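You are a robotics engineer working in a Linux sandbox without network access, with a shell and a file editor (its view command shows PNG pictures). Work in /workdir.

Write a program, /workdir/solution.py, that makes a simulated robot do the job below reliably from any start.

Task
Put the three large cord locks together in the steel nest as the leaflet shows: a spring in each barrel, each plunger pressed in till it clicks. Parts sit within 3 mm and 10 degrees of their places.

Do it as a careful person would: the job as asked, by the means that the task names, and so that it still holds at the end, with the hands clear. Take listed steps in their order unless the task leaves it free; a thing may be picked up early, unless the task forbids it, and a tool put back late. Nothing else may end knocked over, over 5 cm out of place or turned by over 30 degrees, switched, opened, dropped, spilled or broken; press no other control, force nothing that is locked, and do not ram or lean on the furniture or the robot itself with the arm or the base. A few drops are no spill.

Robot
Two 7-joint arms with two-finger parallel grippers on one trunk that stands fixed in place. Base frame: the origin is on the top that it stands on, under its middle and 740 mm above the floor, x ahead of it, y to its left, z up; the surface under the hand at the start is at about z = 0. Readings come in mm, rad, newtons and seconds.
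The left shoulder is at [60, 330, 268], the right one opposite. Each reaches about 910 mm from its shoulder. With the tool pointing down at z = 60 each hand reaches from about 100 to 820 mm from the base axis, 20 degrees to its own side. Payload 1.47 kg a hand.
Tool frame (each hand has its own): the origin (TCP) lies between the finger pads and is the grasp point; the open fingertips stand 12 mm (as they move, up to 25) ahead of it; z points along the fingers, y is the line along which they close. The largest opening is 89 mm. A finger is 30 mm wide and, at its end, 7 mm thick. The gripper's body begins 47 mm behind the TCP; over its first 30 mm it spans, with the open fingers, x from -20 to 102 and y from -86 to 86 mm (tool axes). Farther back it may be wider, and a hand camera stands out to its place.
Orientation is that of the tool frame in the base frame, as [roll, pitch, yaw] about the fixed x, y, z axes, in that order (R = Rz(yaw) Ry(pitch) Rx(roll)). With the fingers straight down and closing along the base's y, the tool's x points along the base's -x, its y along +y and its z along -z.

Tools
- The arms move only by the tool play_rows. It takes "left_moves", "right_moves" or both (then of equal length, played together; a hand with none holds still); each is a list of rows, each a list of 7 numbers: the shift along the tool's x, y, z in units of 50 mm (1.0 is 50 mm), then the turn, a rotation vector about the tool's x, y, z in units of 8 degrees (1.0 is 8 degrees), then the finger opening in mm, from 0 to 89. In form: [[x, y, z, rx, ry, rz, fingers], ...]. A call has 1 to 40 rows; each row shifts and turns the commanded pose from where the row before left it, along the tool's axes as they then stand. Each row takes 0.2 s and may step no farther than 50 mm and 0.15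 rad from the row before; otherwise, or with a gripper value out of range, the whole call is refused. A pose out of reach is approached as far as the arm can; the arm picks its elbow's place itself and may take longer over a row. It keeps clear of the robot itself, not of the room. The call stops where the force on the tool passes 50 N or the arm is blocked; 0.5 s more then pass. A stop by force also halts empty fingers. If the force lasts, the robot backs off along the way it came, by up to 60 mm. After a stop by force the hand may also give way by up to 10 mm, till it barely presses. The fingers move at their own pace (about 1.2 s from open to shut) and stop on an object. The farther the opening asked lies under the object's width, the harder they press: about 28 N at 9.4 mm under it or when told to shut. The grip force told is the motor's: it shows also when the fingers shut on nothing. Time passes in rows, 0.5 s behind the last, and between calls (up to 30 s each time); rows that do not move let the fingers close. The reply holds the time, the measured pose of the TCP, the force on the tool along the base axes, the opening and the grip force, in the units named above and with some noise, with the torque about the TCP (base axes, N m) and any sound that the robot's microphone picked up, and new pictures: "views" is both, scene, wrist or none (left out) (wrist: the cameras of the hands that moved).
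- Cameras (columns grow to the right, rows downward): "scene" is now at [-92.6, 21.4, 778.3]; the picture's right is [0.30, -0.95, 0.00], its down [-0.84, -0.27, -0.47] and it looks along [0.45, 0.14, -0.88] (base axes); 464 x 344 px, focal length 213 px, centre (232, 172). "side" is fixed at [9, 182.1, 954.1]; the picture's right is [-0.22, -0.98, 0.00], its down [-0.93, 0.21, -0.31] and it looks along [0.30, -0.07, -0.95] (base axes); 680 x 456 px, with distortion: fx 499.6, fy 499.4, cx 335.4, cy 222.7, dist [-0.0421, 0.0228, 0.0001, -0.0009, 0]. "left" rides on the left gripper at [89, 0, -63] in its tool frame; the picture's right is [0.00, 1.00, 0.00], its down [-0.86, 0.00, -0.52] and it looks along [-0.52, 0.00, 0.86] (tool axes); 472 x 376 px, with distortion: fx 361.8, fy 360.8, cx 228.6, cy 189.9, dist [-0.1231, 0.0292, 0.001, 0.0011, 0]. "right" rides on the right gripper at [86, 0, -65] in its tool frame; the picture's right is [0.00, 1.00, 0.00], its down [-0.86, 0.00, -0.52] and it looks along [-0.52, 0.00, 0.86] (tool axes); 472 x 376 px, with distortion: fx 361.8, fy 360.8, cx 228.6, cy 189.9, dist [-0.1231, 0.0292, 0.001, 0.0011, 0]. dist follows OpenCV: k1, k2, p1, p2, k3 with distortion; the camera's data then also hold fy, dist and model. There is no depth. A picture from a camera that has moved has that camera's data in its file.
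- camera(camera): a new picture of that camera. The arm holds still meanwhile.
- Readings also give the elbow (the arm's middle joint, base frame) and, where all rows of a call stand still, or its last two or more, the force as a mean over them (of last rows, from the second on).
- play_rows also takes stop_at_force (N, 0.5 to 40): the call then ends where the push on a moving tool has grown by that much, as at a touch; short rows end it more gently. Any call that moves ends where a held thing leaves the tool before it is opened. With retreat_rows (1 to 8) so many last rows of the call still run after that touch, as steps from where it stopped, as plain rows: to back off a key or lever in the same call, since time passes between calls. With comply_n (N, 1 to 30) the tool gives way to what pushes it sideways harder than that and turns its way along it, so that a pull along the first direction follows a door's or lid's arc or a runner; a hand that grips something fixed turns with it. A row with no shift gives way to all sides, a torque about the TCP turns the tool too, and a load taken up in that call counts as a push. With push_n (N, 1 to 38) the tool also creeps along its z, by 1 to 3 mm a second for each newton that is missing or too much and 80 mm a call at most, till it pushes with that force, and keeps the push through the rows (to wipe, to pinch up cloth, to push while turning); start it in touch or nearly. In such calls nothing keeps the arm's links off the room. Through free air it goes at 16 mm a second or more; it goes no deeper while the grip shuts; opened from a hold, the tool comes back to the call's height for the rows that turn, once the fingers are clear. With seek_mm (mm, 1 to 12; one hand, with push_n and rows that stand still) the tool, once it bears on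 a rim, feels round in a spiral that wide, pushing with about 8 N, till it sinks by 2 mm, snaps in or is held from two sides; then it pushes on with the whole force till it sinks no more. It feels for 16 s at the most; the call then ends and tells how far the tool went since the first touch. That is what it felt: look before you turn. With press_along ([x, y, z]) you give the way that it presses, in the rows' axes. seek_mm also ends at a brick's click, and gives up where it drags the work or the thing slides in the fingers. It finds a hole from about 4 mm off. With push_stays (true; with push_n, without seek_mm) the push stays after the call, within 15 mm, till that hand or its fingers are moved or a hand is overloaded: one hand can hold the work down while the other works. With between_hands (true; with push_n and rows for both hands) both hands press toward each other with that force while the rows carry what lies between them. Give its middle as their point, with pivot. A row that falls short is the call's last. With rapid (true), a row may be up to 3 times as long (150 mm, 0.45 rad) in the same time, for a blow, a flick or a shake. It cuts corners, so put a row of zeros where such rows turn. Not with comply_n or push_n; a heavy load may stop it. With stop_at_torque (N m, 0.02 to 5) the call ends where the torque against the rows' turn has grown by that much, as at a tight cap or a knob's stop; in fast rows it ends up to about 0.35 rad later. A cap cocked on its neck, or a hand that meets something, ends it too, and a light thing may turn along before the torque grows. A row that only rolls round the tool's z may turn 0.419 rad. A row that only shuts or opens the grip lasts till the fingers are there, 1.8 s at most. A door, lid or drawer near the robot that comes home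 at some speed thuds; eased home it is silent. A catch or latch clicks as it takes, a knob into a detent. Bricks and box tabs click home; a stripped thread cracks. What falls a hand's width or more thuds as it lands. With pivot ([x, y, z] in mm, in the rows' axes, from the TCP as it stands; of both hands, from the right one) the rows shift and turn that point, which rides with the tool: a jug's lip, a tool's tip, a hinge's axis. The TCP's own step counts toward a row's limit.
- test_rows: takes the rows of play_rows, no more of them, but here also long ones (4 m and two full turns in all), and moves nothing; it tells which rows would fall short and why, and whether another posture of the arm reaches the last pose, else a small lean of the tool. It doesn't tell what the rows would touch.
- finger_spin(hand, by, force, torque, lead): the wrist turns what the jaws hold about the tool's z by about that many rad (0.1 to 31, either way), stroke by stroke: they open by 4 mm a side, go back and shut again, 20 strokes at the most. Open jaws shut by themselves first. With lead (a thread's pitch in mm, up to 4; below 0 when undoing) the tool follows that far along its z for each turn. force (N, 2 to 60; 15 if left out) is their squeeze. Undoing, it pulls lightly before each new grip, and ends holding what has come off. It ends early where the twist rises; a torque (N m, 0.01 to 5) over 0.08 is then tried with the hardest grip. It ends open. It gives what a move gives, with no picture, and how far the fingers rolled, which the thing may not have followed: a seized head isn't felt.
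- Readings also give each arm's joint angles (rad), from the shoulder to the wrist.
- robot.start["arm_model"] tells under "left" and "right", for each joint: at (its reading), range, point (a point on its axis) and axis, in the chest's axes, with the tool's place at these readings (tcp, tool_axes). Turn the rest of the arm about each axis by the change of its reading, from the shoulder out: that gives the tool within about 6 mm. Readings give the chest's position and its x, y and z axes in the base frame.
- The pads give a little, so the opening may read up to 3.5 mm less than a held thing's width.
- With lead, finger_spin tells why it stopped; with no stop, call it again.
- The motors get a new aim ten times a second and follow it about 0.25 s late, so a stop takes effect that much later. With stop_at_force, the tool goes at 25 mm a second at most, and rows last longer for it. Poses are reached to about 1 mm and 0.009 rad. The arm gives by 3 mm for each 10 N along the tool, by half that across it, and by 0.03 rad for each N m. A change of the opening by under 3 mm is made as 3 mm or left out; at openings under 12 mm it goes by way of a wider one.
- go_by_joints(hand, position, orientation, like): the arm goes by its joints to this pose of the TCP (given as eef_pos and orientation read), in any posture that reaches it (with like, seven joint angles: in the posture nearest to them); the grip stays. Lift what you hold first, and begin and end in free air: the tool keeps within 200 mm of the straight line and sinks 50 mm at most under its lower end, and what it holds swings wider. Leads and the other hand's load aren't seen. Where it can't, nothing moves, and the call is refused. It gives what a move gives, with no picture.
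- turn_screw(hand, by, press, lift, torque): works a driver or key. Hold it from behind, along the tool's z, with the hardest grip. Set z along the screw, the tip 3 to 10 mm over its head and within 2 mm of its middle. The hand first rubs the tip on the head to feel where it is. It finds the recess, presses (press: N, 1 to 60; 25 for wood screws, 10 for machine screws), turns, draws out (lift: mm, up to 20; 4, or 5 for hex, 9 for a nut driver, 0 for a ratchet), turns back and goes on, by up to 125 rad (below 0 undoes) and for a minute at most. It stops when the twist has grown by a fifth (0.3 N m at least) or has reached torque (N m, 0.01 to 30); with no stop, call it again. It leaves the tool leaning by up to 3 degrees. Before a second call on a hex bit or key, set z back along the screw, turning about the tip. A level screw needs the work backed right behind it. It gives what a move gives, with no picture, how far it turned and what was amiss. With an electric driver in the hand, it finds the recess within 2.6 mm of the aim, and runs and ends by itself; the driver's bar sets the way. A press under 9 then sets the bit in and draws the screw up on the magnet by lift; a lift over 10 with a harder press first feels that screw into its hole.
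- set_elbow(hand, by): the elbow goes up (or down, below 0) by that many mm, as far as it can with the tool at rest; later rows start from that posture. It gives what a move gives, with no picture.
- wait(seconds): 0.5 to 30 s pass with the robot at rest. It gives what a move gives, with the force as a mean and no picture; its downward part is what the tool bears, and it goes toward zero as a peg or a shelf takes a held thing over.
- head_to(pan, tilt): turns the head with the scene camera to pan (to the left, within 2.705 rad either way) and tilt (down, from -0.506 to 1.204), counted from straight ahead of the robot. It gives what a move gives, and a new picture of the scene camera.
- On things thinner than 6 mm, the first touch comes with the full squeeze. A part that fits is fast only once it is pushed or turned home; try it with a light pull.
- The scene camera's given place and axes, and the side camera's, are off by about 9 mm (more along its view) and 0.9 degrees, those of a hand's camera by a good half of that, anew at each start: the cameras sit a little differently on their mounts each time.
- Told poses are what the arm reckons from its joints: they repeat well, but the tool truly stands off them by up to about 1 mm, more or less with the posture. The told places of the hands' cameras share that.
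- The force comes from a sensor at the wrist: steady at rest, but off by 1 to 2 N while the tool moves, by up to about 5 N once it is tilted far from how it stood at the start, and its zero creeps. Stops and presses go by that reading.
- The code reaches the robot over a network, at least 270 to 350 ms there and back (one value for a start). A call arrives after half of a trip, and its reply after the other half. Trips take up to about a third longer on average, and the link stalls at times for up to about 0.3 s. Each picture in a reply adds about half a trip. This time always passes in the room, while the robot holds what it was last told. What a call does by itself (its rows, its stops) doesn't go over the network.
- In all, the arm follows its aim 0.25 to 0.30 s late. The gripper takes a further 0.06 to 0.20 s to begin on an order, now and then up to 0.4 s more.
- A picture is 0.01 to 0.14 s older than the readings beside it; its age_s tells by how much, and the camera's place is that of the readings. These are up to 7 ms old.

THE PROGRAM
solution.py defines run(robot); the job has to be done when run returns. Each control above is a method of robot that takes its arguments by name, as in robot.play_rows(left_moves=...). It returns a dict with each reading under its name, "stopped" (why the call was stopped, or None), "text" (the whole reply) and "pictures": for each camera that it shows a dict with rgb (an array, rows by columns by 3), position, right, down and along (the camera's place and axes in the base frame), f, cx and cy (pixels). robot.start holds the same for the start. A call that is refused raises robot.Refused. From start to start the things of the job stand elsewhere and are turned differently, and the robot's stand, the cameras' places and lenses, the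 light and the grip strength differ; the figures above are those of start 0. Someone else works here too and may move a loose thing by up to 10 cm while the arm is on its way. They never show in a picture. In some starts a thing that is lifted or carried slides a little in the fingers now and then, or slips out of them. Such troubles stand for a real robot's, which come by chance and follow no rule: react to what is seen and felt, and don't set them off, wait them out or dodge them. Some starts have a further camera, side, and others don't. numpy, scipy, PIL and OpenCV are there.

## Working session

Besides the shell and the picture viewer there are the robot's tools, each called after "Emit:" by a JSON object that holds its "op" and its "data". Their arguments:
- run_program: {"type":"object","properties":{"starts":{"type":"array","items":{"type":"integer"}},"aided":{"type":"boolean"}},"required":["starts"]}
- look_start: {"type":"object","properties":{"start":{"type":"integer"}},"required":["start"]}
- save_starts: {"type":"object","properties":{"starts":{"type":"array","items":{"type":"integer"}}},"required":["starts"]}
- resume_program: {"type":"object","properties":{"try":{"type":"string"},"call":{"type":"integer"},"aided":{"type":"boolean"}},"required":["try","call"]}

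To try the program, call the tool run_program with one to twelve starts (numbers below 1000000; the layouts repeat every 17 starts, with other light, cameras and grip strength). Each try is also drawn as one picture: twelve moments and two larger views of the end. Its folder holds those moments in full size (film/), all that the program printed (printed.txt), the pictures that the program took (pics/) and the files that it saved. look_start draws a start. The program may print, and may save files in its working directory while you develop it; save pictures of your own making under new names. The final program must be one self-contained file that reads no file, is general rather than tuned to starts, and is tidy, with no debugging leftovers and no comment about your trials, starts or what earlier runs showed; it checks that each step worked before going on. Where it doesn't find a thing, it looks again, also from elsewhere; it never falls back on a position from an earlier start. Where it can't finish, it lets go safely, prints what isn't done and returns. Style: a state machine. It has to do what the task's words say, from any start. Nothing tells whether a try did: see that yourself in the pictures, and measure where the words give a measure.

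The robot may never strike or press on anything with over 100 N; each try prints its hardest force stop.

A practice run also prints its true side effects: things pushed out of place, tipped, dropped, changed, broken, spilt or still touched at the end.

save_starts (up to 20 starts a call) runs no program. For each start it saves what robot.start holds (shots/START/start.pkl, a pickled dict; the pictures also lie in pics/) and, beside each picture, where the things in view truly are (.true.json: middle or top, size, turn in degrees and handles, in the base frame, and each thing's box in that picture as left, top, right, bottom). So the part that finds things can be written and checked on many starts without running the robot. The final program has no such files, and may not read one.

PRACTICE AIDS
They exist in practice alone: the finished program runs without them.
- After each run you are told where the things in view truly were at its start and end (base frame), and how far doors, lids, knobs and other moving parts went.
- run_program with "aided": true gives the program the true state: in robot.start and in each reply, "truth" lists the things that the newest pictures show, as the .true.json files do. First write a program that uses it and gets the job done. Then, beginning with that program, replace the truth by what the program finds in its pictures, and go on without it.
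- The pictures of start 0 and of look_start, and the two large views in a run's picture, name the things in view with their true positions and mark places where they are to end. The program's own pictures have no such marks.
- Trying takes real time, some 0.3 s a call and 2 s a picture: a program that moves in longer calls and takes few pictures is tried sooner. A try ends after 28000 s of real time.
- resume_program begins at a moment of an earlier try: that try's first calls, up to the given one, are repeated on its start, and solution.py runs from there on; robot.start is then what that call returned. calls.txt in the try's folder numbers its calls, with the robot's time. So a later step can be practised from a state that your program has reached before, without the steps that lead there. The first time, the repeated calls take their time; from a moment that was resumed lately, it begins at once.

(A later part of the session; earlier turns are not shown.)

View /workdir/v/m.png

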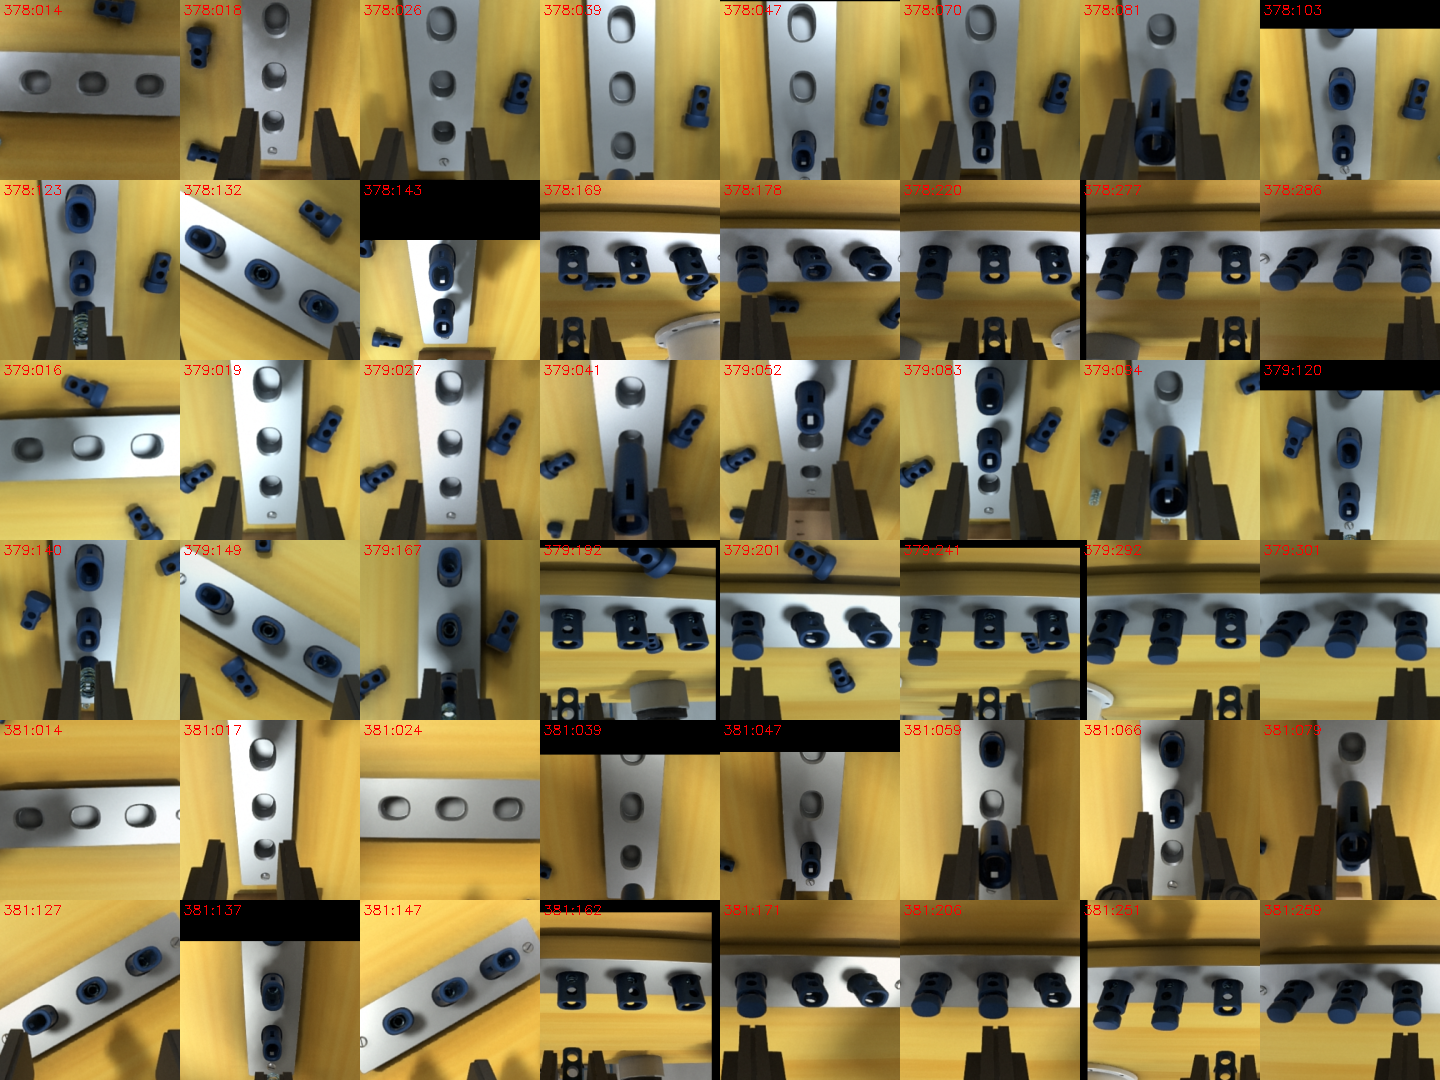

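Emit:
{"op": "run_program", "data": {"starts": [384,386,387,388,389,390,392,395,402,405,407,412]}}

```text
start 384: the program ran to its end; ended at 467 s after 251 calls; force stops 0; side effects: none; picture: runs/060_start384/film.png
truly, at the start (base frame, mm): large lock barrel middle [409.0, -67.0, 18.0], turned -3.0 degrees; large lock spring middle [643.0, -331.0, 7.0], turned 154.0 degrees; large lock barrel middle [315.0, -248.0, 18.0], turned 66.0 degrees; large lock spring middle [443.0, -218.0, 7.0], turned 120.0 degrees; large lock barrel middle [108.0, 26.0, 18.0], turned 76.0 degrees; large lock spring middle [574.0, -242.0, 7.0], turned 136.0 degrees; large lock plunger middle [500.0, -146.0, 6.0], turned 0.0 degrees; large lock plunger middle [282.0, -93.0, 6.0], turned 92.0 degrees; large lock plunger middle [434.0, -377.0, 6.0], turned 52.0 degrees; leaflet middle [597.0, 9.0, 133.0], turned -46.0 degrees; barrel rack middle [250.0, -12.0, 9.0], turned -45.0 degrees; plunger rack middle [518.0, -281.0, 9.0], turned -45.0 degrees
truly, at the end (base frame, mm): large lock barrel middle [347.0, -124.0, 24.0], turned -45.0 degrees; large lock barrel middle [377.0, -153.0, 24.0], turned 134.0 degrees; large lock spring middle [407.0, -183.0, 17.0], turned 121.0 degrees; large lock barrel middle [407.0, -183.0, 24.0], turned 135.0 degrees; large lock plunger middle [347.0, -124.0, 40.0], turned -44.0 degrees; large lock plunger middle [407.0, -183.0, 40.0], turned -45.0 degrees; large lock plunger middle [377.0, -153.0, 40.0], turned -47.0 degrees
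Setback in take: the fingers did not close on the spring (upright) at (573, -242)
All three cord locks are together.

start 386: the program ran to its end; ended at 806 s after 452 calls; force stops 0; side effects: none; picture: runs/060_start386/film.png
truly, at the start (base frame, mm): large lock barrel middle [499.0, 457.0, 18.0], turned -131.0 degrees; large lock barrel middle [307.0, 337.0, 18.0], turned 116.0 degrees; large lock spring middle [435.0, -197.0, 7.0], turned 166.0 degrees; large lock barrel middle [281.0, 125.0, 18.0], turned 144.0 degrees; large lock spring middle [449.0, -154.0, 7.0], turned 166.0 degrees; large lock plunger middle [457.0, 206.0, 6.0], turned 42.0 degrees; large lock plunger middle [323.0, 67.0, 6.0], turned 9.0 degrees; large lock plunger middle [438.0, 130.0, 6.0], turned 37.0 degrees; leaflet middle [608.0, 82.0, 133.0], turned -92.0 degrees; plunger rack middle [410.0, -89.0, 9.0], turned -67.0 degrees; barrel rack middle [368.0, 315.0, 9.0], turned -90.0 degrees
truly, at the end (base frame, mm): large lock barrel middle [358.0, 83.0, 24.0], turned 90.0 degrees; large lock spring middle [358.0, 168.0, 17.0], turned 124.0 degrees; large lock barrel middle [358.0, 125.0, 24.0], turned 90.0 degrees; large lock barrel middle [358.0, 167.0, 24.0], turned 91.0 degrees; large lock plunger middle [358.0, 167.0, 40.0], turned -89.0 degrees; large lock plunger middle [358.0, 83.0, 40.0], turned -91.0 degrees; large lock plunger middle [358.0, 125.0, 40.0], turned -89.0 degrees; plunger rack middle [410.0, -89.0, 9.0], turned -67.0 degrees
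Setback in carry: the barrel has slipped out
Setback in take: the fingers did not close on the barrel (edge) at (473, 229)
Setback in take: the fingers did not close on the barrel (edge) at (474, 229)
Setback in take: the fingers did not close on the barrel (edge) at (474, 228)
Setback in insert: the barrel does not go in
Setback in insert: the barrel does not go in
Setback in take: the barrel has slipped out
All three cord locks are together.

start 387: the program ran to its end; ended at 400 s after 214 calls; force stops 0; side effects: none; picture: runs/060_start387/film.png
truly, at the start (base frame, mm): large lock barrel middle [488.0, 75.0, 18.0], turned 82.0 degrees; large lock spring middle [416.0, -151.0, 7.0], turned 90.0 degrees; large lock barrel middle [177.0, 33.0, 18.0], turned 16.0 degrees; large lock barrel middle [436.0, 483.0, 18.0], turned -94.0 degrees; large lock plunger middle [435.0, 45.0, 6.0], turned 140.0 degrees; large lock plunger middle [266.0, 171.0, 6.0], turned 110.0 degrees; large lock plunger middle [464.0, -77.0, 6.0], turned 91.0 degrees; plunger rack middle [368.0, -65.0, 9.0], turned -90.0 degrees; leaflet middle [621.0, 212.0, 133.0], turned -88.0 degrees; barrel rack middle [368.0, 315.0, 9.0], turned -90.0 degrees
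truly, at the end (base frame, mm): large lock barrel middle [358.0, 83.0, 24.0], turned 90.0 degrees; large lock spring middle [358.0, 167.0, 17.0], turned 63.0 degrees; large lock barrel middle [358.0, 167.0, 24.0], turned -90.0 degrees; large lock barrel middle [358.0, 125.0, 24.0], turned -90.0 degrees; large lock spring middle [358.0, 83.0, 17.0], turned -27.0 degrees; large lock plunger middle [358.0, 125.0, 40.0], turned -90.0 degrees; large lock plunger middle [358.0, 167.0, 40.0], turned -88.0 degrees; large lock plunger middle [358.0, 83.0, 40.0], turned 90.0 degrees; plunger rack middle [368.0, -65.0, 9.0], turned -90.0 degrees
All three cord locks are together.

start 388: the program ran to its end; ended at 504 s after 287 calls; force stops 0; side effects: none; picture: runs/060_start388/film.png
truly, at the start (base frame, mm): large lock barrel middle [423.0, -102.0, 18.0], turned 57.0 degrees; large lock barrel middle [235.0, 77.0, 18.0], turned 81.0 degrees; large lock spring middle [408.0, -185.0, 13.0], turned 42.0 degrees; large lock barrel middle [212.0, -121.0, 18.0], turned 20.0 degrees; large lock spring middle [467.0, -130.0, 7.0], turned -158.0 degrees; large lock plunger middle [346.0, -67.0, 6.0], turned 153.0 degrees; large lock plunger middle [583.0, -370.0, 6.0], turned 146.0 degrees; large lock plunger middle [309.0, -194.0, 6.0], turned 45.0 degrees; leaflet middle [549.0, 23.0, 133.0], turned -45.0 degrees; plunger rack middle [518.0, -281.0, 9.0], turned -45.0 degrees; barrel rack middle [250.0, -12.0, 9.0], turned -45.0 degrees
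truly, at the end (base frame, mm): large lock barrel middle [347.0, -124.0, 24.0], turned 135.0 degrees; large lock spring middle [347.0, -124.0, 17.0], turned -76.0 degrees; large lock barrel middle [407.0, -183.0, 24.0], turned 135.0 degrees; large lock spring middle [406.0, -183.0, 17.0], turned 45.0 degrees; large lock barrel middle [377.0, -153.0, 24.0], turned 135.0 degrees; large lock spring middle [378.0, -153.0, 17.0], turned 158.0 degrees; large lock plunger middle [407.0, -183.0, 40.0], turned -46.0 degrees; large lock plunger middle [377.0, -153.0, 40.0], turned -47.0 degrees; large lock plunger middle [347.0, -124.0, 40.0], turned -43.0 degrees
All three cord locks are together.

start 389: the program ran to its end; ended at 594 s after 326 calls; force stops 0; side effects: none; picture: runs/060_start389/film.png
truly, at the start (base frame, mm): large lock barrel middle [249.0, -1.0, 10.0], turned 38.0 degrees; large lock spring middle [351.0, -80.0, 7.0], turned 168.0 degrees; large lock barrel middle [409.0, -100.0, 18.0], turned -48.0 degrees; large lock spring middle [482.0, -111.0, 7.0], turned -13.0 degrees; large lock barrel middle [445.0, -143.0, 18.0], turned -122.0 degrees; large lock spring middle [494.0, -396.0, 7.0], turned 34.0 degrees; large lock plunger middle [593.0, -228.0, 6.0], turned 123.0 degrees; large lock plunger middle [543.0, -172.0, 6.0], turned -111.0 degrees; large lock plunger middle [340.0, -222.0, 6.0], turned -94.0 degrees; leaflet middle [616.0, -28.0, 133.0], turned -48.0 degrees; barrel rack middle [286.0, 40.0, 9.0], turned -49.0 degrees; plunger rack middle [518.0, -281.0, 9.0], turned -45.0 degrees
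truly, at the end (base frame, mm): large lock barrel middle [407.0, -183.0, 24.0], turned 135.0 degrees; large lock spring middle [377.0, -153.0, 17.0], turned -164.0 degrees; large lock barrel middle [347.0, -123.0, 24.0], turned -45.0 degrees; large lock spring middle [347.0, -123.0, 17.0], turned -44.0 degrees; large lock barrel middle [377.0, -153.0, 24.0], turned -45.0 degrees; large lock plunger middle [407.0, -183.0, 40.0], turned -46.0 degrees; large lock plunger middle [347.0, -123.0, 40.0], turned -44.0 degrees; large lock plunger middle [377.0, -153.0, 40.0], turned -45.0 degrees
Setback in take: the fingers did not close on the spring (upright) at (351, -81)
Setback in carry: the spring has slipped out
Setback in approach: the spring (flat) at (479, -325) is not seen there any more
Setback in approach: the spring (upright) at (478, -324) is not seen there any more
Setback in carry: the plunger has slipped out
All three cord locks are together.

start 390: the program ran to its end; ended at 477 s after 268 calls; force stops 0; side effects: none; picture: runs/060_start390/film.png
truly, at the start (base frame, mm): large lock barrel middle [130.0, -117.0, 18.0], turned 125.0 degrees; large lock barrel middle [207.0, -250.0, 18.0], turned -71.0 degrees; large lock spring middle [382.0, -260.0, 7.0], turned -58.0 degrees; large lock barrel middle [442.0, -5.0, 18.0], turned -54.0 degrees; large lock spring middle [371.0, -174.0, 7.0], turned -19.0 degrees; large lock plunger middle [230.0, -498.0, 6.0], turned 105.0 degrees; large lock plunger middle [367.0, -325.0, 6.0], turned 94.0 degrees; large lock plunger middle [168.0, -304.0, 6.0], turned 131.0 degrees; leaflet middle [535.0, -313.0, 133.0], turned -82.0 degrees; plunger rack middle [318.0, -415.0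, 9.0], turned -90.0 degrees; barrel rack middle [318.0, -35.0, 9.0], turned -90.0 degrees
truly, at the end (base frame, mm): large lock barrel middle [308.0, -225.0, 24.0], turned 90.0 degrees; large lock spring middle [308.0, -266.0, 17.0], turned 95.0 degrees; large lock barrel middle [308.0, -183.0, 24.0], turned -90.0 degrees; large lock spring middle [308.0, -225.0, 17.0], turned -43.0 degrees; large lock barrel middle [308.0, -267.0, 24.0], turned -90.0 degrees; large lock plunger middle [308.0, -225.0, 40.0], turned -91.0 degrees; large lock plunger middle [308.0, -183.0, 40.0], turned -91.0 degrees; large lock plunger middle [308.0, -267.0, 40.0], turned -90.0 degrees
Setback in carry: the plunger cannot be brought to its place
Setback in carry: the plunger has slipped out
All three cord locks are together.

start 392: the program ran to its end; ended at 648 s after 353 calls; force stops 0; side effects: none; picture: runs/060_start392/film.png
truly, at the start (base frame, mm): large lock barrel middle [210.0, 85.0, 18.0], turned -123.0 degrees; large lock spring middle [309.0, -486.0, 7.0], turned -2.0 degrees; large lock barrel middle [159.0, -127.0, 18.0], turned -19.0 degrees; large lock spring middle [261.0, -176.0, 13.0], turned 27.0 degrees; large lock barrel middle [120.0, 51.0, 18.0], turned 155.0 degrees; large lock spring middle [346.0, -380.0, 7.0], turned 33.0 degrees; large lock plunger middle [334.0, 31.0, 6.0], turned 153.0 degrees; large lock plunger middle [346.0, -219.0, 6.0], turned -141.0 degrees; large lock plunger middle [216.0, -55.0, 6.0], turned -106.0 degrees; leaflet middle [496.0, -208.0, 133.0], turned -89.0 degrees; barrel rack middle [268.0, 15.0, 9.0], turned -90.0 degrees; plunger rack middle [268.0, -365.0, 9.0], turned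 -90.0 degrees
truly, at the end (base frame, mm): large lock barrel middle [258.0, -217.0, 24.0], turned -90.0 degrees; large lock spring middle [258.0, -175.0, 17.0], turned 102.0 degrees; large lock barrel middle [258.0, -133.0, 24.0], turned 90.0 degrees; large lock spring middle [258.0, -217.0, 17.0], turned -150.0 degrees; large lock barrel middle [258.0, -175.0, 24.0], turned 90.0 degrees; large lock spring middle [258.0, -134.0, 17.0], turned 31.0 degrees; large lock plunger middle [258.0, -133.0, 40.0], turned -88.0 degrees; large lock plunger middle [258.0, -175.0, 40.0], turned -91.0 degrees; large lock plunger middle [258.0, -217.0, 40.0], turned -86.0 degrees
Setback in take: the fingers did not close on the spring (flat) at (169, -207)
All three cord locks are together.

start 395: the program ran to its end; ended at 459 s after 253 calls; force stops 0; side effects: none; picture: runs/060_start395/film.png
truly, at the start (base frame, mm): large lock barrel middle [356.0, -184.0, 18.0], turned -87.0 degrees; large lock barrel middle [181.0, 124.0, 18.0], turned -179.0 degrees; large lock barrel middle [163.0, -186.0, 18.0], turned -164.0 degrees; large lock plunger middle [208.0, -10.0, 6.0], turned -180.0 degrees; large lock plunger middle [201.0, -160.0, 6.0], turned 171.0 degrees; large lock plunger middle [191.0, -271.0, 6.0], turned -113.0 degrees; leaflet middle [494.0, -207.0, 133.0], turned -94.0 degrees; barrel rack middle [268.0, 15.0, 9.0], turned -90.0 degrees; plunger rack middle [268.0, -365.0, 9.0], turned -90.0 degrees
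truly, at the end (base frame, mm): large lock barrel middle [258.0, -175.0, 24.0], turned -90.0 degrees; large lock barrel middle [258.0, -217.0, 24.0], turned -90.0 degrees; large lock barrel middle [258.0, -133.0, 24.0], turned -90.0 degrees; large lock plunger middle [258.0, -133.0, 40.0], turned -89.0 degrees; large lock plunger middle [258.0, -175.0, 40.0], turned -89.0 degrees; large lock plunger middle [258.0, -217.0, 40.0], turned -91.0 degrees
All three cord locks are together.

start 402: the program ran to its end; ended at 394 s after 220 calls; force stops 0; side effects: none; picture: runs/060_start402/film.png
truly, at the start (base frame, mm): large lock barrel middle [275.0, 230.0, 18.0], turned 153.0 degrees; large lock spring middle [319.0, 307.0, 7.0], turned -107.0 degrees; large lock barrel middle [320.0, 347.0, 18.0], turned 5.0 degrees; large lock spring middle [458.0, -18.0, 7.0], turned -79.0 degrees; large lock barrel middle [440.0, 98.0, 18.0], turned 88.0 degrees; large lock spring middle [449.0, -183.0, 7.0], turned 119.0 degrees; large lock plunger middle [479.0, -78.0, 6.0], turned -10.0 degrees; large lock plunger middle [434.0, -217.0, 6.0], turned -93.0 degrees; large lock plunger middle [178.0, -20.0, 6.0], turned -157.0 degrees; plunger rack middle [368.0, -65.0, 9.0], turned -90.0 degrees; barrel rack middle [368.0, 315.0, 9.0], turned -90.0 degrees; leaflet middle [618.0, 95.0, 133.0], turned -92.0 degrees
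truly, at the end (base frame, mm): large lock barrel middle [358.0, 83.0, 24.0], turned 90.0 degrees; large lock barrel middle [358.0, 125.0, 24.0], turned -90.0 degrees; large lock barrel middle [358.0, 167.0, 24.0], turned 90.0 degrees; large lock plunger middle [358.0, 167.0, 40.0], turned 90.0 degrees; large lock plunger middle [358.0, 125.0, 40.0], turned -90.0 degrees; large lock plunger middle [358.0, 83.0, 40.0], turned -89.0 degrees; plunger rack middle [368.0, -65.0, 9.0], turned -90.0 degrees
All three cord locks are together.

start 405: the program ran to its end; ended at 525 s after 294 calls; force stops 0; side effects: none; picture: runs/060_start405/film.png
truly, at the start (base frame, mm): large lock barrel middle [423.0, -102.0, 18.0], turned 57.0 degrees; large lock spring middle [288.0, -138.0, 7.0], turned 162.0 degrees; large lock barrel middle [235.0, 77.0, 18.0], turned 81.0 degrees; large lock spring middle [408.0, -185.0, 13.0], turned 42.0 degrees; large lock barrel middle [212.0, -121.0, 18.0], turned 20.0 degrees; large lock spring middle [467.0, -130.0, 7.0], turned -158.0 degrees; large lock plunger middle [346.0, -67.0, 6.0], turned 153.0 degrees; large lock plunger middle [583.0, -370.0, 6.0], turned 146.0 degrees; large lock plunger middle [309.0, -194.0, 6.0], turned 45.0 degrees; leaflet middle [549.0, 23.0, 133.0], turned -45.0 degrees; barrel rack middle [250.0, -12.0, 9.0], turned -45.0 degrees; plunger rack middle [518.0, -281.0, 9.0], turned -45.0 degrees
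truly, at the end (base frame, mm): large lock barrel middle [347.0, -124.0, 24.0], turned 135.0 degrees; large lock spring middle [347.0, -123.0, 17.0], turned -69.0 degrees; large lock barrel middle [407.0, -183.0, 24.0], turned 135.0 degrees; large lock spring middle [407.0, -183.0, 17.0], turned 13.0 degrees; large lock barrel middle [377.0, -153.0, 24.0], turned 135.0 degrees; large lock spring middle [377.0, -153.0, 17.0], turned 175.0 degrees; large lock plunger middle [407.0, -183.0, 40.0], turned -45.0 degrees; large lock plunger middle [377.0, -153.0, 40.0], turned -46.0 degrees; large lock plunger middle [347.0, -124.0, 40.0], turned -45.0 degrees
All three cord locks are together.

start 407: the program ran to its end; ended at 498 s after 271 calls; force stops 0; side effects: none; picture: runs/060_start407/film.png
truly, at the start (base frame, mm): large lock barrel middle [130.0, -117.0, 18.0], turned 125.0 degrees; large lock spring middle [323.0, -528.0, 7.0], turned -3.0 degrees; large lock barrel middle [207.0, -250.0, 18.0], turned -71.0 degrees; large lock spring middle [382.0, -260.0, 7.0], turned -58.0 degrees; large lock barrel middle [442.0, -5.0, 18.0], turned -54.0 degrees; large lock plunger middle [230.0, -498.0, 6.0], turned 105.0 degrees; large lock plunger middle [367.0, -325.0, 6.0], turned 94.0 degrees; large lock plunger middle [168.0, -304.0, 6.0], turned 131.0 degrees; plunger rack middle [318.0, -415.0, 9.0], turned -90.0 degrees; barrel rack middle [318.0, -35.0, 9.0], turned -90.0 degrees; leaflet middle [535.0, -313.0, 133.0], turned -82.0 degrees
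truly, at the end (base frame, mm): large lock barrel middle [308.0, -225.0, 24.0], turned 90.0 degrees; large lock spring middle [308.0, -267.0, 17.0], turned 88.0 degrees; large lock barrel middle [308.0, -183.0, 24.0], turned -90.0 degrees; large lock barrel middle [308.0, -267.0, 24.0], turned -90.0 degrees; large lock plunger middle [308.0, -267.0, 40.0], turned -90.0 degrees; large lock plunger middle [308.0, -183.0, 40.0], turned -90.0 degrees; large lock plunger middle [308.0, -225.0, 40.0], turned -90.0 degrees
Setback in take: the fingers did not close on the spring (upright) at (323, -528)
Setback in carry: the plunger cannot be brought to its place
All three cord locks are together.

start 412: the program ran to its end; ended at 458 s after 250 calls; force stops 0; side effects: none; picture: runs/060_start412/film.png
truly, at the start (base frame, mm): large lock barrel middle [356.0, -184.0, 18.0], turned -87.0 degrees; large lock barrel middle [181.0, 124.0, 18.0], turned -179.0 degrees; large lock barrel middle [163.0, -186.0, 18.0], turned -164.0 degrees; large lock spring middle [308.0, -251.0, 7.0], turned -126.0 degrees; large lock plunger middle [208.0, -10.0, 6.0], turned -180.0 degrees; large lock plunger middle [201.0, -160.0, 6.0], turned 171.0 degrees; large lock plunger middle [191.0, -271.0, 6.0], turned -113.0 degrees; leaflet middle [494.0, -207.0, 133.0], turned -94.0 degrees; barrel rack middle [268.0, 15.0, 9.0], turned -90.0 degrees; plunger rack middle [268.0, -365.0, 9.0], turned -90.0 degrees
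truly, at the end (base frame, mm): large lock barrel middle [258.0, -175.0, 24.0], turned -90.0 degrees; large lock spring middle [258.0, -217.0, 17.0], turned 168.0 degrees; large lock barrel middle [258.0, -217.0, 24.0], turned -90.0 degrees; large lock barrel middle [258.0, -133.0, 24.0], turned -90.0 degrees; large lock plunger middle [258.0, -133.0, 40.0], turned -91.0 degrees; large lock plunger middle [258.0, -175.0, 40.0], turned -88.0 degrees; large lock plunger middle [171.0, -205.0, 8.0], turned 135.0 degrees; plunger rack middle [268.0, -365.0, 9.0], turned -90.0 degrees; barrel rack middle [268.0, 15.0, 9.0], turned -90.0 degrees; leaflet middle [494.0, -207.0, 133.0], turned -94.0 degrees
Setback in take: the fingers did not close on the plunger (flat) at (192, -271)
Setback in take: the fingers did not close on the plunger (edge) at (170, -204)
Setback in recover: the left hand did not arrive: it fell short
Setback in recover: the left hand did not arrive: it fell short
Setback in recover: the left hand did not arrive: it fell short
Setback in recover: the left hand did not arrive: it fell short
Setback in recover: the left hand did not arrive: it fell short
Setback in recover: the left hand did not arrive: it fell short
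Setback in recover: the left hand did not arrive: it fell short
Setback in recover: the left hand did not arrive: it fell short
Setback in recover: the left hand did not arrive: it fell short
Setback in recover: the left hand did not arrive: it fell short
Setback in recover: the left hand did not arrive: it fell short
Setback in recover: the left hand did not arrive: it fell short
Setback in recover: the left hand did not arrive: it fell short
Setback in recover: the left hand did not arrive: it fell short
Setback in recover: the left hand did not arrive: it fell short
Setback in withdraw: the left hand did not arrive: it fell short
Not done: cord lock 3 has no plunger.
```

```bash
cd /workdir && md5sum solution.py && grep -nEi "truth|pickle|open\(|imwrite|imread|debug|todo|trial|start [0-9]|earlier run|layout|np\.save|np\.load" solution.py; grep -n "^import\|^from" solution.py; grep -n "print(" solution.py; sed -n 1,40p solution.py
```

```text
5c4405593e650f592630b85568514f75  solution.py
5:import itertools
6:import math
7:from dataclasses import dataclass, replace
8:from functools import cached_property, lru_cache
10:import cv2
11:import numpy as np
12:from scipy import ndimage
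13:from scipy.spatial.transform import Rotation
1887:            print(f"Setback in {state.__name__}: {trouble}")
2050:                    print(f"Passed over in search: {trouble}")
2052:        print(f"No {self.wanted.name} that can be taken was found.")
2441:            print(f"Not done: cord lock {pocket + 1} has {', '.join(missing) or 'not clicked'}.")
2443:            print("All three cord locks are together.")
"""Assemble three cord locks in the steel nest: barrels, then springs, then plungers pressed till they click.

Lengths are in mm and angles in rad. Poses are 4 x 4 matrices in the robot's base frame unless named otherwise.
"""
import itertools
import math
from dataclasses import dataclass, replace
from functools import cached_property, lru_cache

import cv2
import numpy as np
from scipy import ndimage
from scipy.spatial.transform import Rotation

SIDES = ("left", "right")
UP = np.array([0.0, 0.0, 1.0])
rad = math.radians


class Setback(Exception):
    """A step did not work; the state machine looks again and retries."""


# ---------------------------------------------------------------- geometry

def axis_turn(angle, i, j):
    m = np.zeros(np.shape(angle) + (3, 3))
    m[..., 3 - i - j, 3 - i - j] = 1
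    m[..., i, i] = m[..., j, j] = np.cos(angle)
    m[..., j, i] = np.sin(angle)
    m[..., i, j] = -np.sin(angle)
    return m


def rot_x(angle):
    return axis_turn(angle, 1, 2)


def rot_y(angle):
    return axis_turn(angle, 2, 0)
```

```bash
cd /workdir && md5sum solution.py && tail -62 runs/060_start412/calls.txt; cat src/20_arm.py
```

```text
5c4405593e650f592630b85568514f75  solution.py
189 360.4 s play_rows
190 361.5 s play_rows
191 362.5 s play_rows
192 364.4 s play_rows
193 365.5 s play_rows
194 370.3 s go_by_joints
195 372.9 s go_by_joints
196 374.8 s go_by_joints
197 377.1 s play_rows
198 377.4 s camera
199 379.2 s play_rows
200 383.5 s play_rows
201 385.6 s play_rows
202 386.8 s play_rows
203 388.5 s play_rows
204 390.9 s play_rows
205 392.7 s go_by_joints
206 395.0 s play_rows
207 395.4 s camera
208 399.5 s go_by_joints
209 401.0 s go_by_joints
210 402.3 s go_by_joints
211 404.1 s play_rows
212 404.5 s camera
213 406.2 s play_rows
214 410.5 s play_rows
215 412.5 s play_rows
216 413.6 s play_rows
217 415.1 s play_rows
218 416.4 s play_rows
219 419.0 s play_rows
220 420.3 s wait
221 421.4 s play_rows
222 422.8 s wait
223 424.0 s play_rows
224 425.4 s wait
225 426.5 s play_rows
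226 427.8 s wait
227 429.0 s play_rows
228 430.3 s wait
229 431.4 s play_rows
230 432.9 s wait
231 434.0 s play_rows
232 435.4 s wait
233 436.5 s play_rows
234 437.8 s wait
235 438.9 s play_rows
236 440.3 s wait
237 441.4 s play_rows
238 442.8 s wait
239 443.8 s play_rows
240 445.2 s wait
241 446.3 s play_rows
242 447.6 s wait
243 448.8 s play_rows
244 450.1 s wait
245 451.4 s play_rows
246 452.8 s wait
247 453.9 s play_rows
248 455.2 s wait
249 456.3 s play_rows
250 457.7 s wait
# ---------------------------------------------------------------- the arms

# Spheres round the right arm's links: link, centre from the link's origin with all joints at zero, radius.
LINK_SPHERES = np.array([
    (0, 0, 15, 0, 56), (1, 0, 80, 0, 56), (1, 0, 80, 70, 52), (1, 0, 50, 130, 52), (1, 0, 0, 170, 50),
    (2, 0, 0, 230, 48), (2, 25, 0, 265, 48), (2, 52, -15, 293, 52), (3, 0, -80, 0, 56), (3, -35, -80, 45, 52),
    (3, -70, -75, 90, 52), (3, -77, -30, 110, 48), (3, -77, 0, 150, 45), (4, 0, 0, -150, 44), (4, 0, -20, -105, 42),
    (4, 0, -58, -60, 38), (4, 0, -62, 0, 44), (5, 0, 0, 0, 48), (5, -40, 0, 0, 44), (5, -76, 0, 0, 52),
    (5, -76, 0, 60, 44)], float)
# Spheres round the gripper's body, its camera and the block on its back, in the tool frame.
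PALM_SPHERES = np.array([
    (0, 0, -150, 42), (0, 14, -112, 41), (0, -14, -112, 41), (0, 28, -78, 30), (0, -28, -78, 30), (0, 0, -78, 30),
    (89, 0, -69, 23), (72, 0, -96, 14), (52, 0, -120, 16),
    (-47, 10, -88, 10), (-47, -10, -88, 10), (-47, 10, -110, 10), (-47, -10, -110, 10)], float)
JOINT_GIVE = np.array([1.8, 1.9, 0.5, 0.7, 2.0, 3.6, 3.6]) * 1e-6    # rad for each N mm
FULL_OPENING = 89.0


def tip_reach(opening):
    """How far the fingertips stand ahead of the TCP; they swing on 55 mm links."""
    return math.sqrt(55 ** 2 - (opening / 2 - 9) ** 2) - 30.0


@lru_cache(maxsize=None)
def finger_spheres(opening):
    tip, half = tip_reach(opening), opening / 2
    one = [(x, half + 3.5, tip - 3.5 - z, 3.5) for x in (-12.5, -6.25, 0, 6.25, 12.5) for z in (0, 8, 17, 26, 35)]
    one += [(0, half + 6.5, tip - z, 7.8) for z in (14.5, 26, 38)]
    one += [(0, half + 12, tip - 52, 18), (0, half + 27, tip - 68, 19), (0, half / 2 + 36, -68, 21)]
    return np.vstack([one, np.array(one) * [1, -1, 1, 1]])


def finger_solids(opening):
    """The pad, plate and rib of each finger as convex solids in the tool frame."""
    tip, solids = tip_reach(opening), []
    for width, radius, inner, outer, back in ((29.2, 2.7, 0, 2.05, 1.2), (31.9, 3.85, 2.05, 6.9, 0),
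                                              (15.6, 7.8, 6.9, 13.9, 6.8)):
        x, z, _ = oblong(width, 100, 0, radius).T
        z = np.maximum(z + tip - back - 50, tip - 42)
        for side in (1, -1):
            solids.append(np.vstack([np.c_[x, np.full(28, side * (opening / 2 + y)), z] for y in (inner, outer)]))
    return solids


class Arm:
    """Kinematics of one arm: seven joints that turn about z and y in turn."""

    def __init__(self, start, side):
        model = start["arm_model"][side]
        chest, origin = np.array(start["chest axes"]).T, np.array(start["chest position"])
        points = np.vstack([model["point"], model["tcp"]]) @ chest.T + origin
        axes = unit(np.array(model["axis"]) @ chest.T)
        tool = chest @ np.array(model["tool_axes"]).T
        for i in reversed(range(7)):
            back = from_rotvec(-axes[i] * model["at"][i])
            points[i + 1:] = (points[i + 1:] - points[i]) @ back.T + points[i]
            axes[i + 1:] = axes[i + 1:] @ back.T
            tool = back @ tool
        self.sign = np.sign(axes.sum(1))
        self.limits = np.array(model["range"])
        self.shoulder, self.tool = points[0], np.round(tool)
        self.upper, self.fore, self.hand = ((points[j] - points[i]) * [1, 0, 1] for i, j in ((0, 3), (3, 4), (4, 7)))
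        self.sphere_link = LINK_SPHERES[:, 0].astype(int)
        self.sphere_place = LINK_SPHERES[:, 1:4] * [1, self.sign[0], 1]

    def links(self, q):
        """Turn and origin of each link; the last origin is the TCP."""
        turns, turn = [], np.eye(3)
        for i in range(7):
            turn = turn @ (rot_y if i % 2 else rot_z)(q[..., i] * self.sign[i])
            turns.append(turn)
        shoulder = np.broadcast_to(self.shoulder, q.shape[:-1] + (3,))
        elbow = shoulder + turns[2] @ self.upper
        wrist = elbow + turns[3] @ self.fore
        origins = [shoulder, shoulder, shoulder, elbow, wrist, wrist, wrist + turns[5] @ self.hand]
        return np.stack(turns, -3), np.stack(origins, -2)

    def pose(self, q):
        turns, origins = self.links(q)
        return frame(turns[6] @ self.tool, origins[6])

    def spheres(self, q, on_tool):
        """Centres and radii of the link spheres followed by those given in the tool frame."""
        turns, origins = self.links(q)
        links = origins[..., self.sphere_link, :] + np.einsum(
            "...kij,kj->...ki", turns[..., self.sphere_link, :, :], self.sphere_place)
        tool = origins[..., 6:, :] + on_tool[:, :3] @ np.swapaxes(turns[..., 6, :, :] @ self.tool, -1, -2)
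        return np.concatenate([links, tool], -2), np.r_[LINK_SPHERES[:, 4], on_tool[:, 3]]

    def levers(self, q, point):
        """How a point that rides with the tool moves with each joint, and each joint's axis."""
        turns, origins = self.links(q)
        axes = np.array([turns[i, :, 1 if i % 2 else 2] * self.sign[i] for i in range(7)])
        return np.cross(axes, point - origins), axes

    def give(self, q, point):
        """The matrix that turns a force on a point of the tool into how far that point gives way."""
        levers, _ = self.levers(q, point)
        return levers.T * JOINT_GIVE @ levers

    def elbow_rise(self, q):
        """How much higher the elbow is than the nearest point of the line from the shoulder to the wrist."""
        origins = self.links(q)[1] - self.shoulder
        elbow, along = origins[..., 3, :], unit(origins[..., 4, :])
        return elbow[..., 2] - (elbow * along).sum(-1) * along[..., 2]

    def room_to_limits(self, q):
        return np.minimum(q - self.limits[:, 0], self.limits[:, 1] - q)

    def postures(self, pose):
        """The joint angles that reach a pose, one set for each angle of the last joint, and their elbow swivels."""
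        q7 = np.tile(np.arange(-2.8, 2.801, 0.02), 2)
        branch = np.repeat([1, -1], len(q7) // 2)
        link6 = pose[:3, :3] @ self.tool.T @ rot_z(-q7)
        reach = pose[:3, 3] - link6 @ self.hand - self.shoulder
        upper, fore = norm(self.upper), norm(self.fore)
        with np.errstate(invalid="ignore", divide="ignore"):
            q4 = np.arccos((norm(reach) ** 2 - upper ** 2 - fore ** 2) / (2 * upper * fore))
            q4 += math.atan2(*self.upper[::2]) - math.atan2(*self.fore[::2])
            along3 = unit(self.upper + rot_y(q4) @ self.fore)
            side3 = np.broadcast_to([0.0, 1.0, 0.0], along3.shape)
            out3 = np.cross(along3, side3)
            along = unit(reach)
            side = unit(np.cross(UP, along))
            out = np.cross(along, side)
            axis5, axis6 = rot_y(q4)[:, :, 2], link6[:, :, 1]
            a, b = (out * axis6).sum(1), (side * axis6).sum(1)
            c = -(axis5 * along3).sum(1) * (along * axis6).sum(1) / (axis5 * out3).sum(1)
            swivel = wrap(np.arctan2(b, a) + branch * np.arccos(c / np.hypot(a, b)))
        out = np.cos(swivel)[:, None] * out + np.sin(swivel)[:, None] * side
        link3 = np.stack([along, out, np.cross(out, along)], -1) @ np.stack([along3, out3, side3], -2)
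        wrist = np.swapaxes(link3 @ rot_y(q4), -1, -2) @ link6
        q = np.stack([np.arctan2(link3[:, 1, 2], link3[:, 0, 2]), np.arccos(np.clip(link3[:, 2, 2], -1, 1)),
                      np.arctan2(link3[:, 2, 1], -link3[:, 2, 0]), q4, np.arctan2(-wrist[:, 0, 1], wrist[:, 1, 1]),
                      np.arctan2(-wrist[:, 2, 0], wrist[:, 2, 2]), q7], 1)
        leaning_back = np.c_[wrap(q[:, 0] + np.pi), -q[:, 1], wrap(q[:, 2] + np.pi), q[:, 3:]]
        q, swivel = np.vstack([q, leaning_back]) * self.sign, np.tile(swivel, 2)
        wound_round_foot = np.abs(q[:, 0] + q[:, 2]) > np.pi
        good = (self.room_to_limits(q) > 0.08).all(1) & (np.abs(swivel) < 1.2) & (q[:, 5] > 0.15) & ~wound_round_foot
        return q[good], swivel[good]

    def awkwardness(self, q, swivel):
        near_limit = np.maximum(0.5 - self.room_to_limits(q), 0) * [1, 1, 1, 0.5, 1, 1, 1]
        stretched = np.maximum(0.95 - q[:, 3], 0)
        wrist_in_line = np.maximum(0.45 - q[:, 5], 0)
        return (1.5 * swivel ** 2 + 0.12 * q[:, 2] ** 2 + 0.15 * q[:, 4] ** 2 + 8 * (near_limit ** 2).sum(1)
                + 8 * stretched ** 2 + 8 * wrist_in_line ** 2)

    def follow(self, q, goal):
        """The postures on a straight move with the least joint motion, or None if a joint runs out."""
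        start = self.pose(q)
        distance, angle = gap_between(start, goal)
        steps, path = max(1, math.ceil(max(distance / 8, angle / 0.1))), [q]
        for step in range(1, steps + 1):
            aim = between(start, goal, step / steps)
            for _ in range(2):
                pose = self.pose(q)
                levers, axes = self.levers(q, pose[:3, 3])
                jacobian = np.vstack([levers.T / 300, axes.T])
                miss = np.r_[(aim - pose)[:3, 3] / 300, to_rotvec(aim[:3, :3] @ pose[:3, :3].T)]
                q = q + jacobian.T @ np.linalg.solve(jacobian @ jacobian.T + 1e-4 * np.eye(6), miss)
            path.append(q)
        path = np.array(path)
        if norm(miss) > 0.01 or self.room_to_limits(path).min() < 0.04 or np.abs(np.diff(path, axis=0)).max() > 0.3:
            return None
        return path
```

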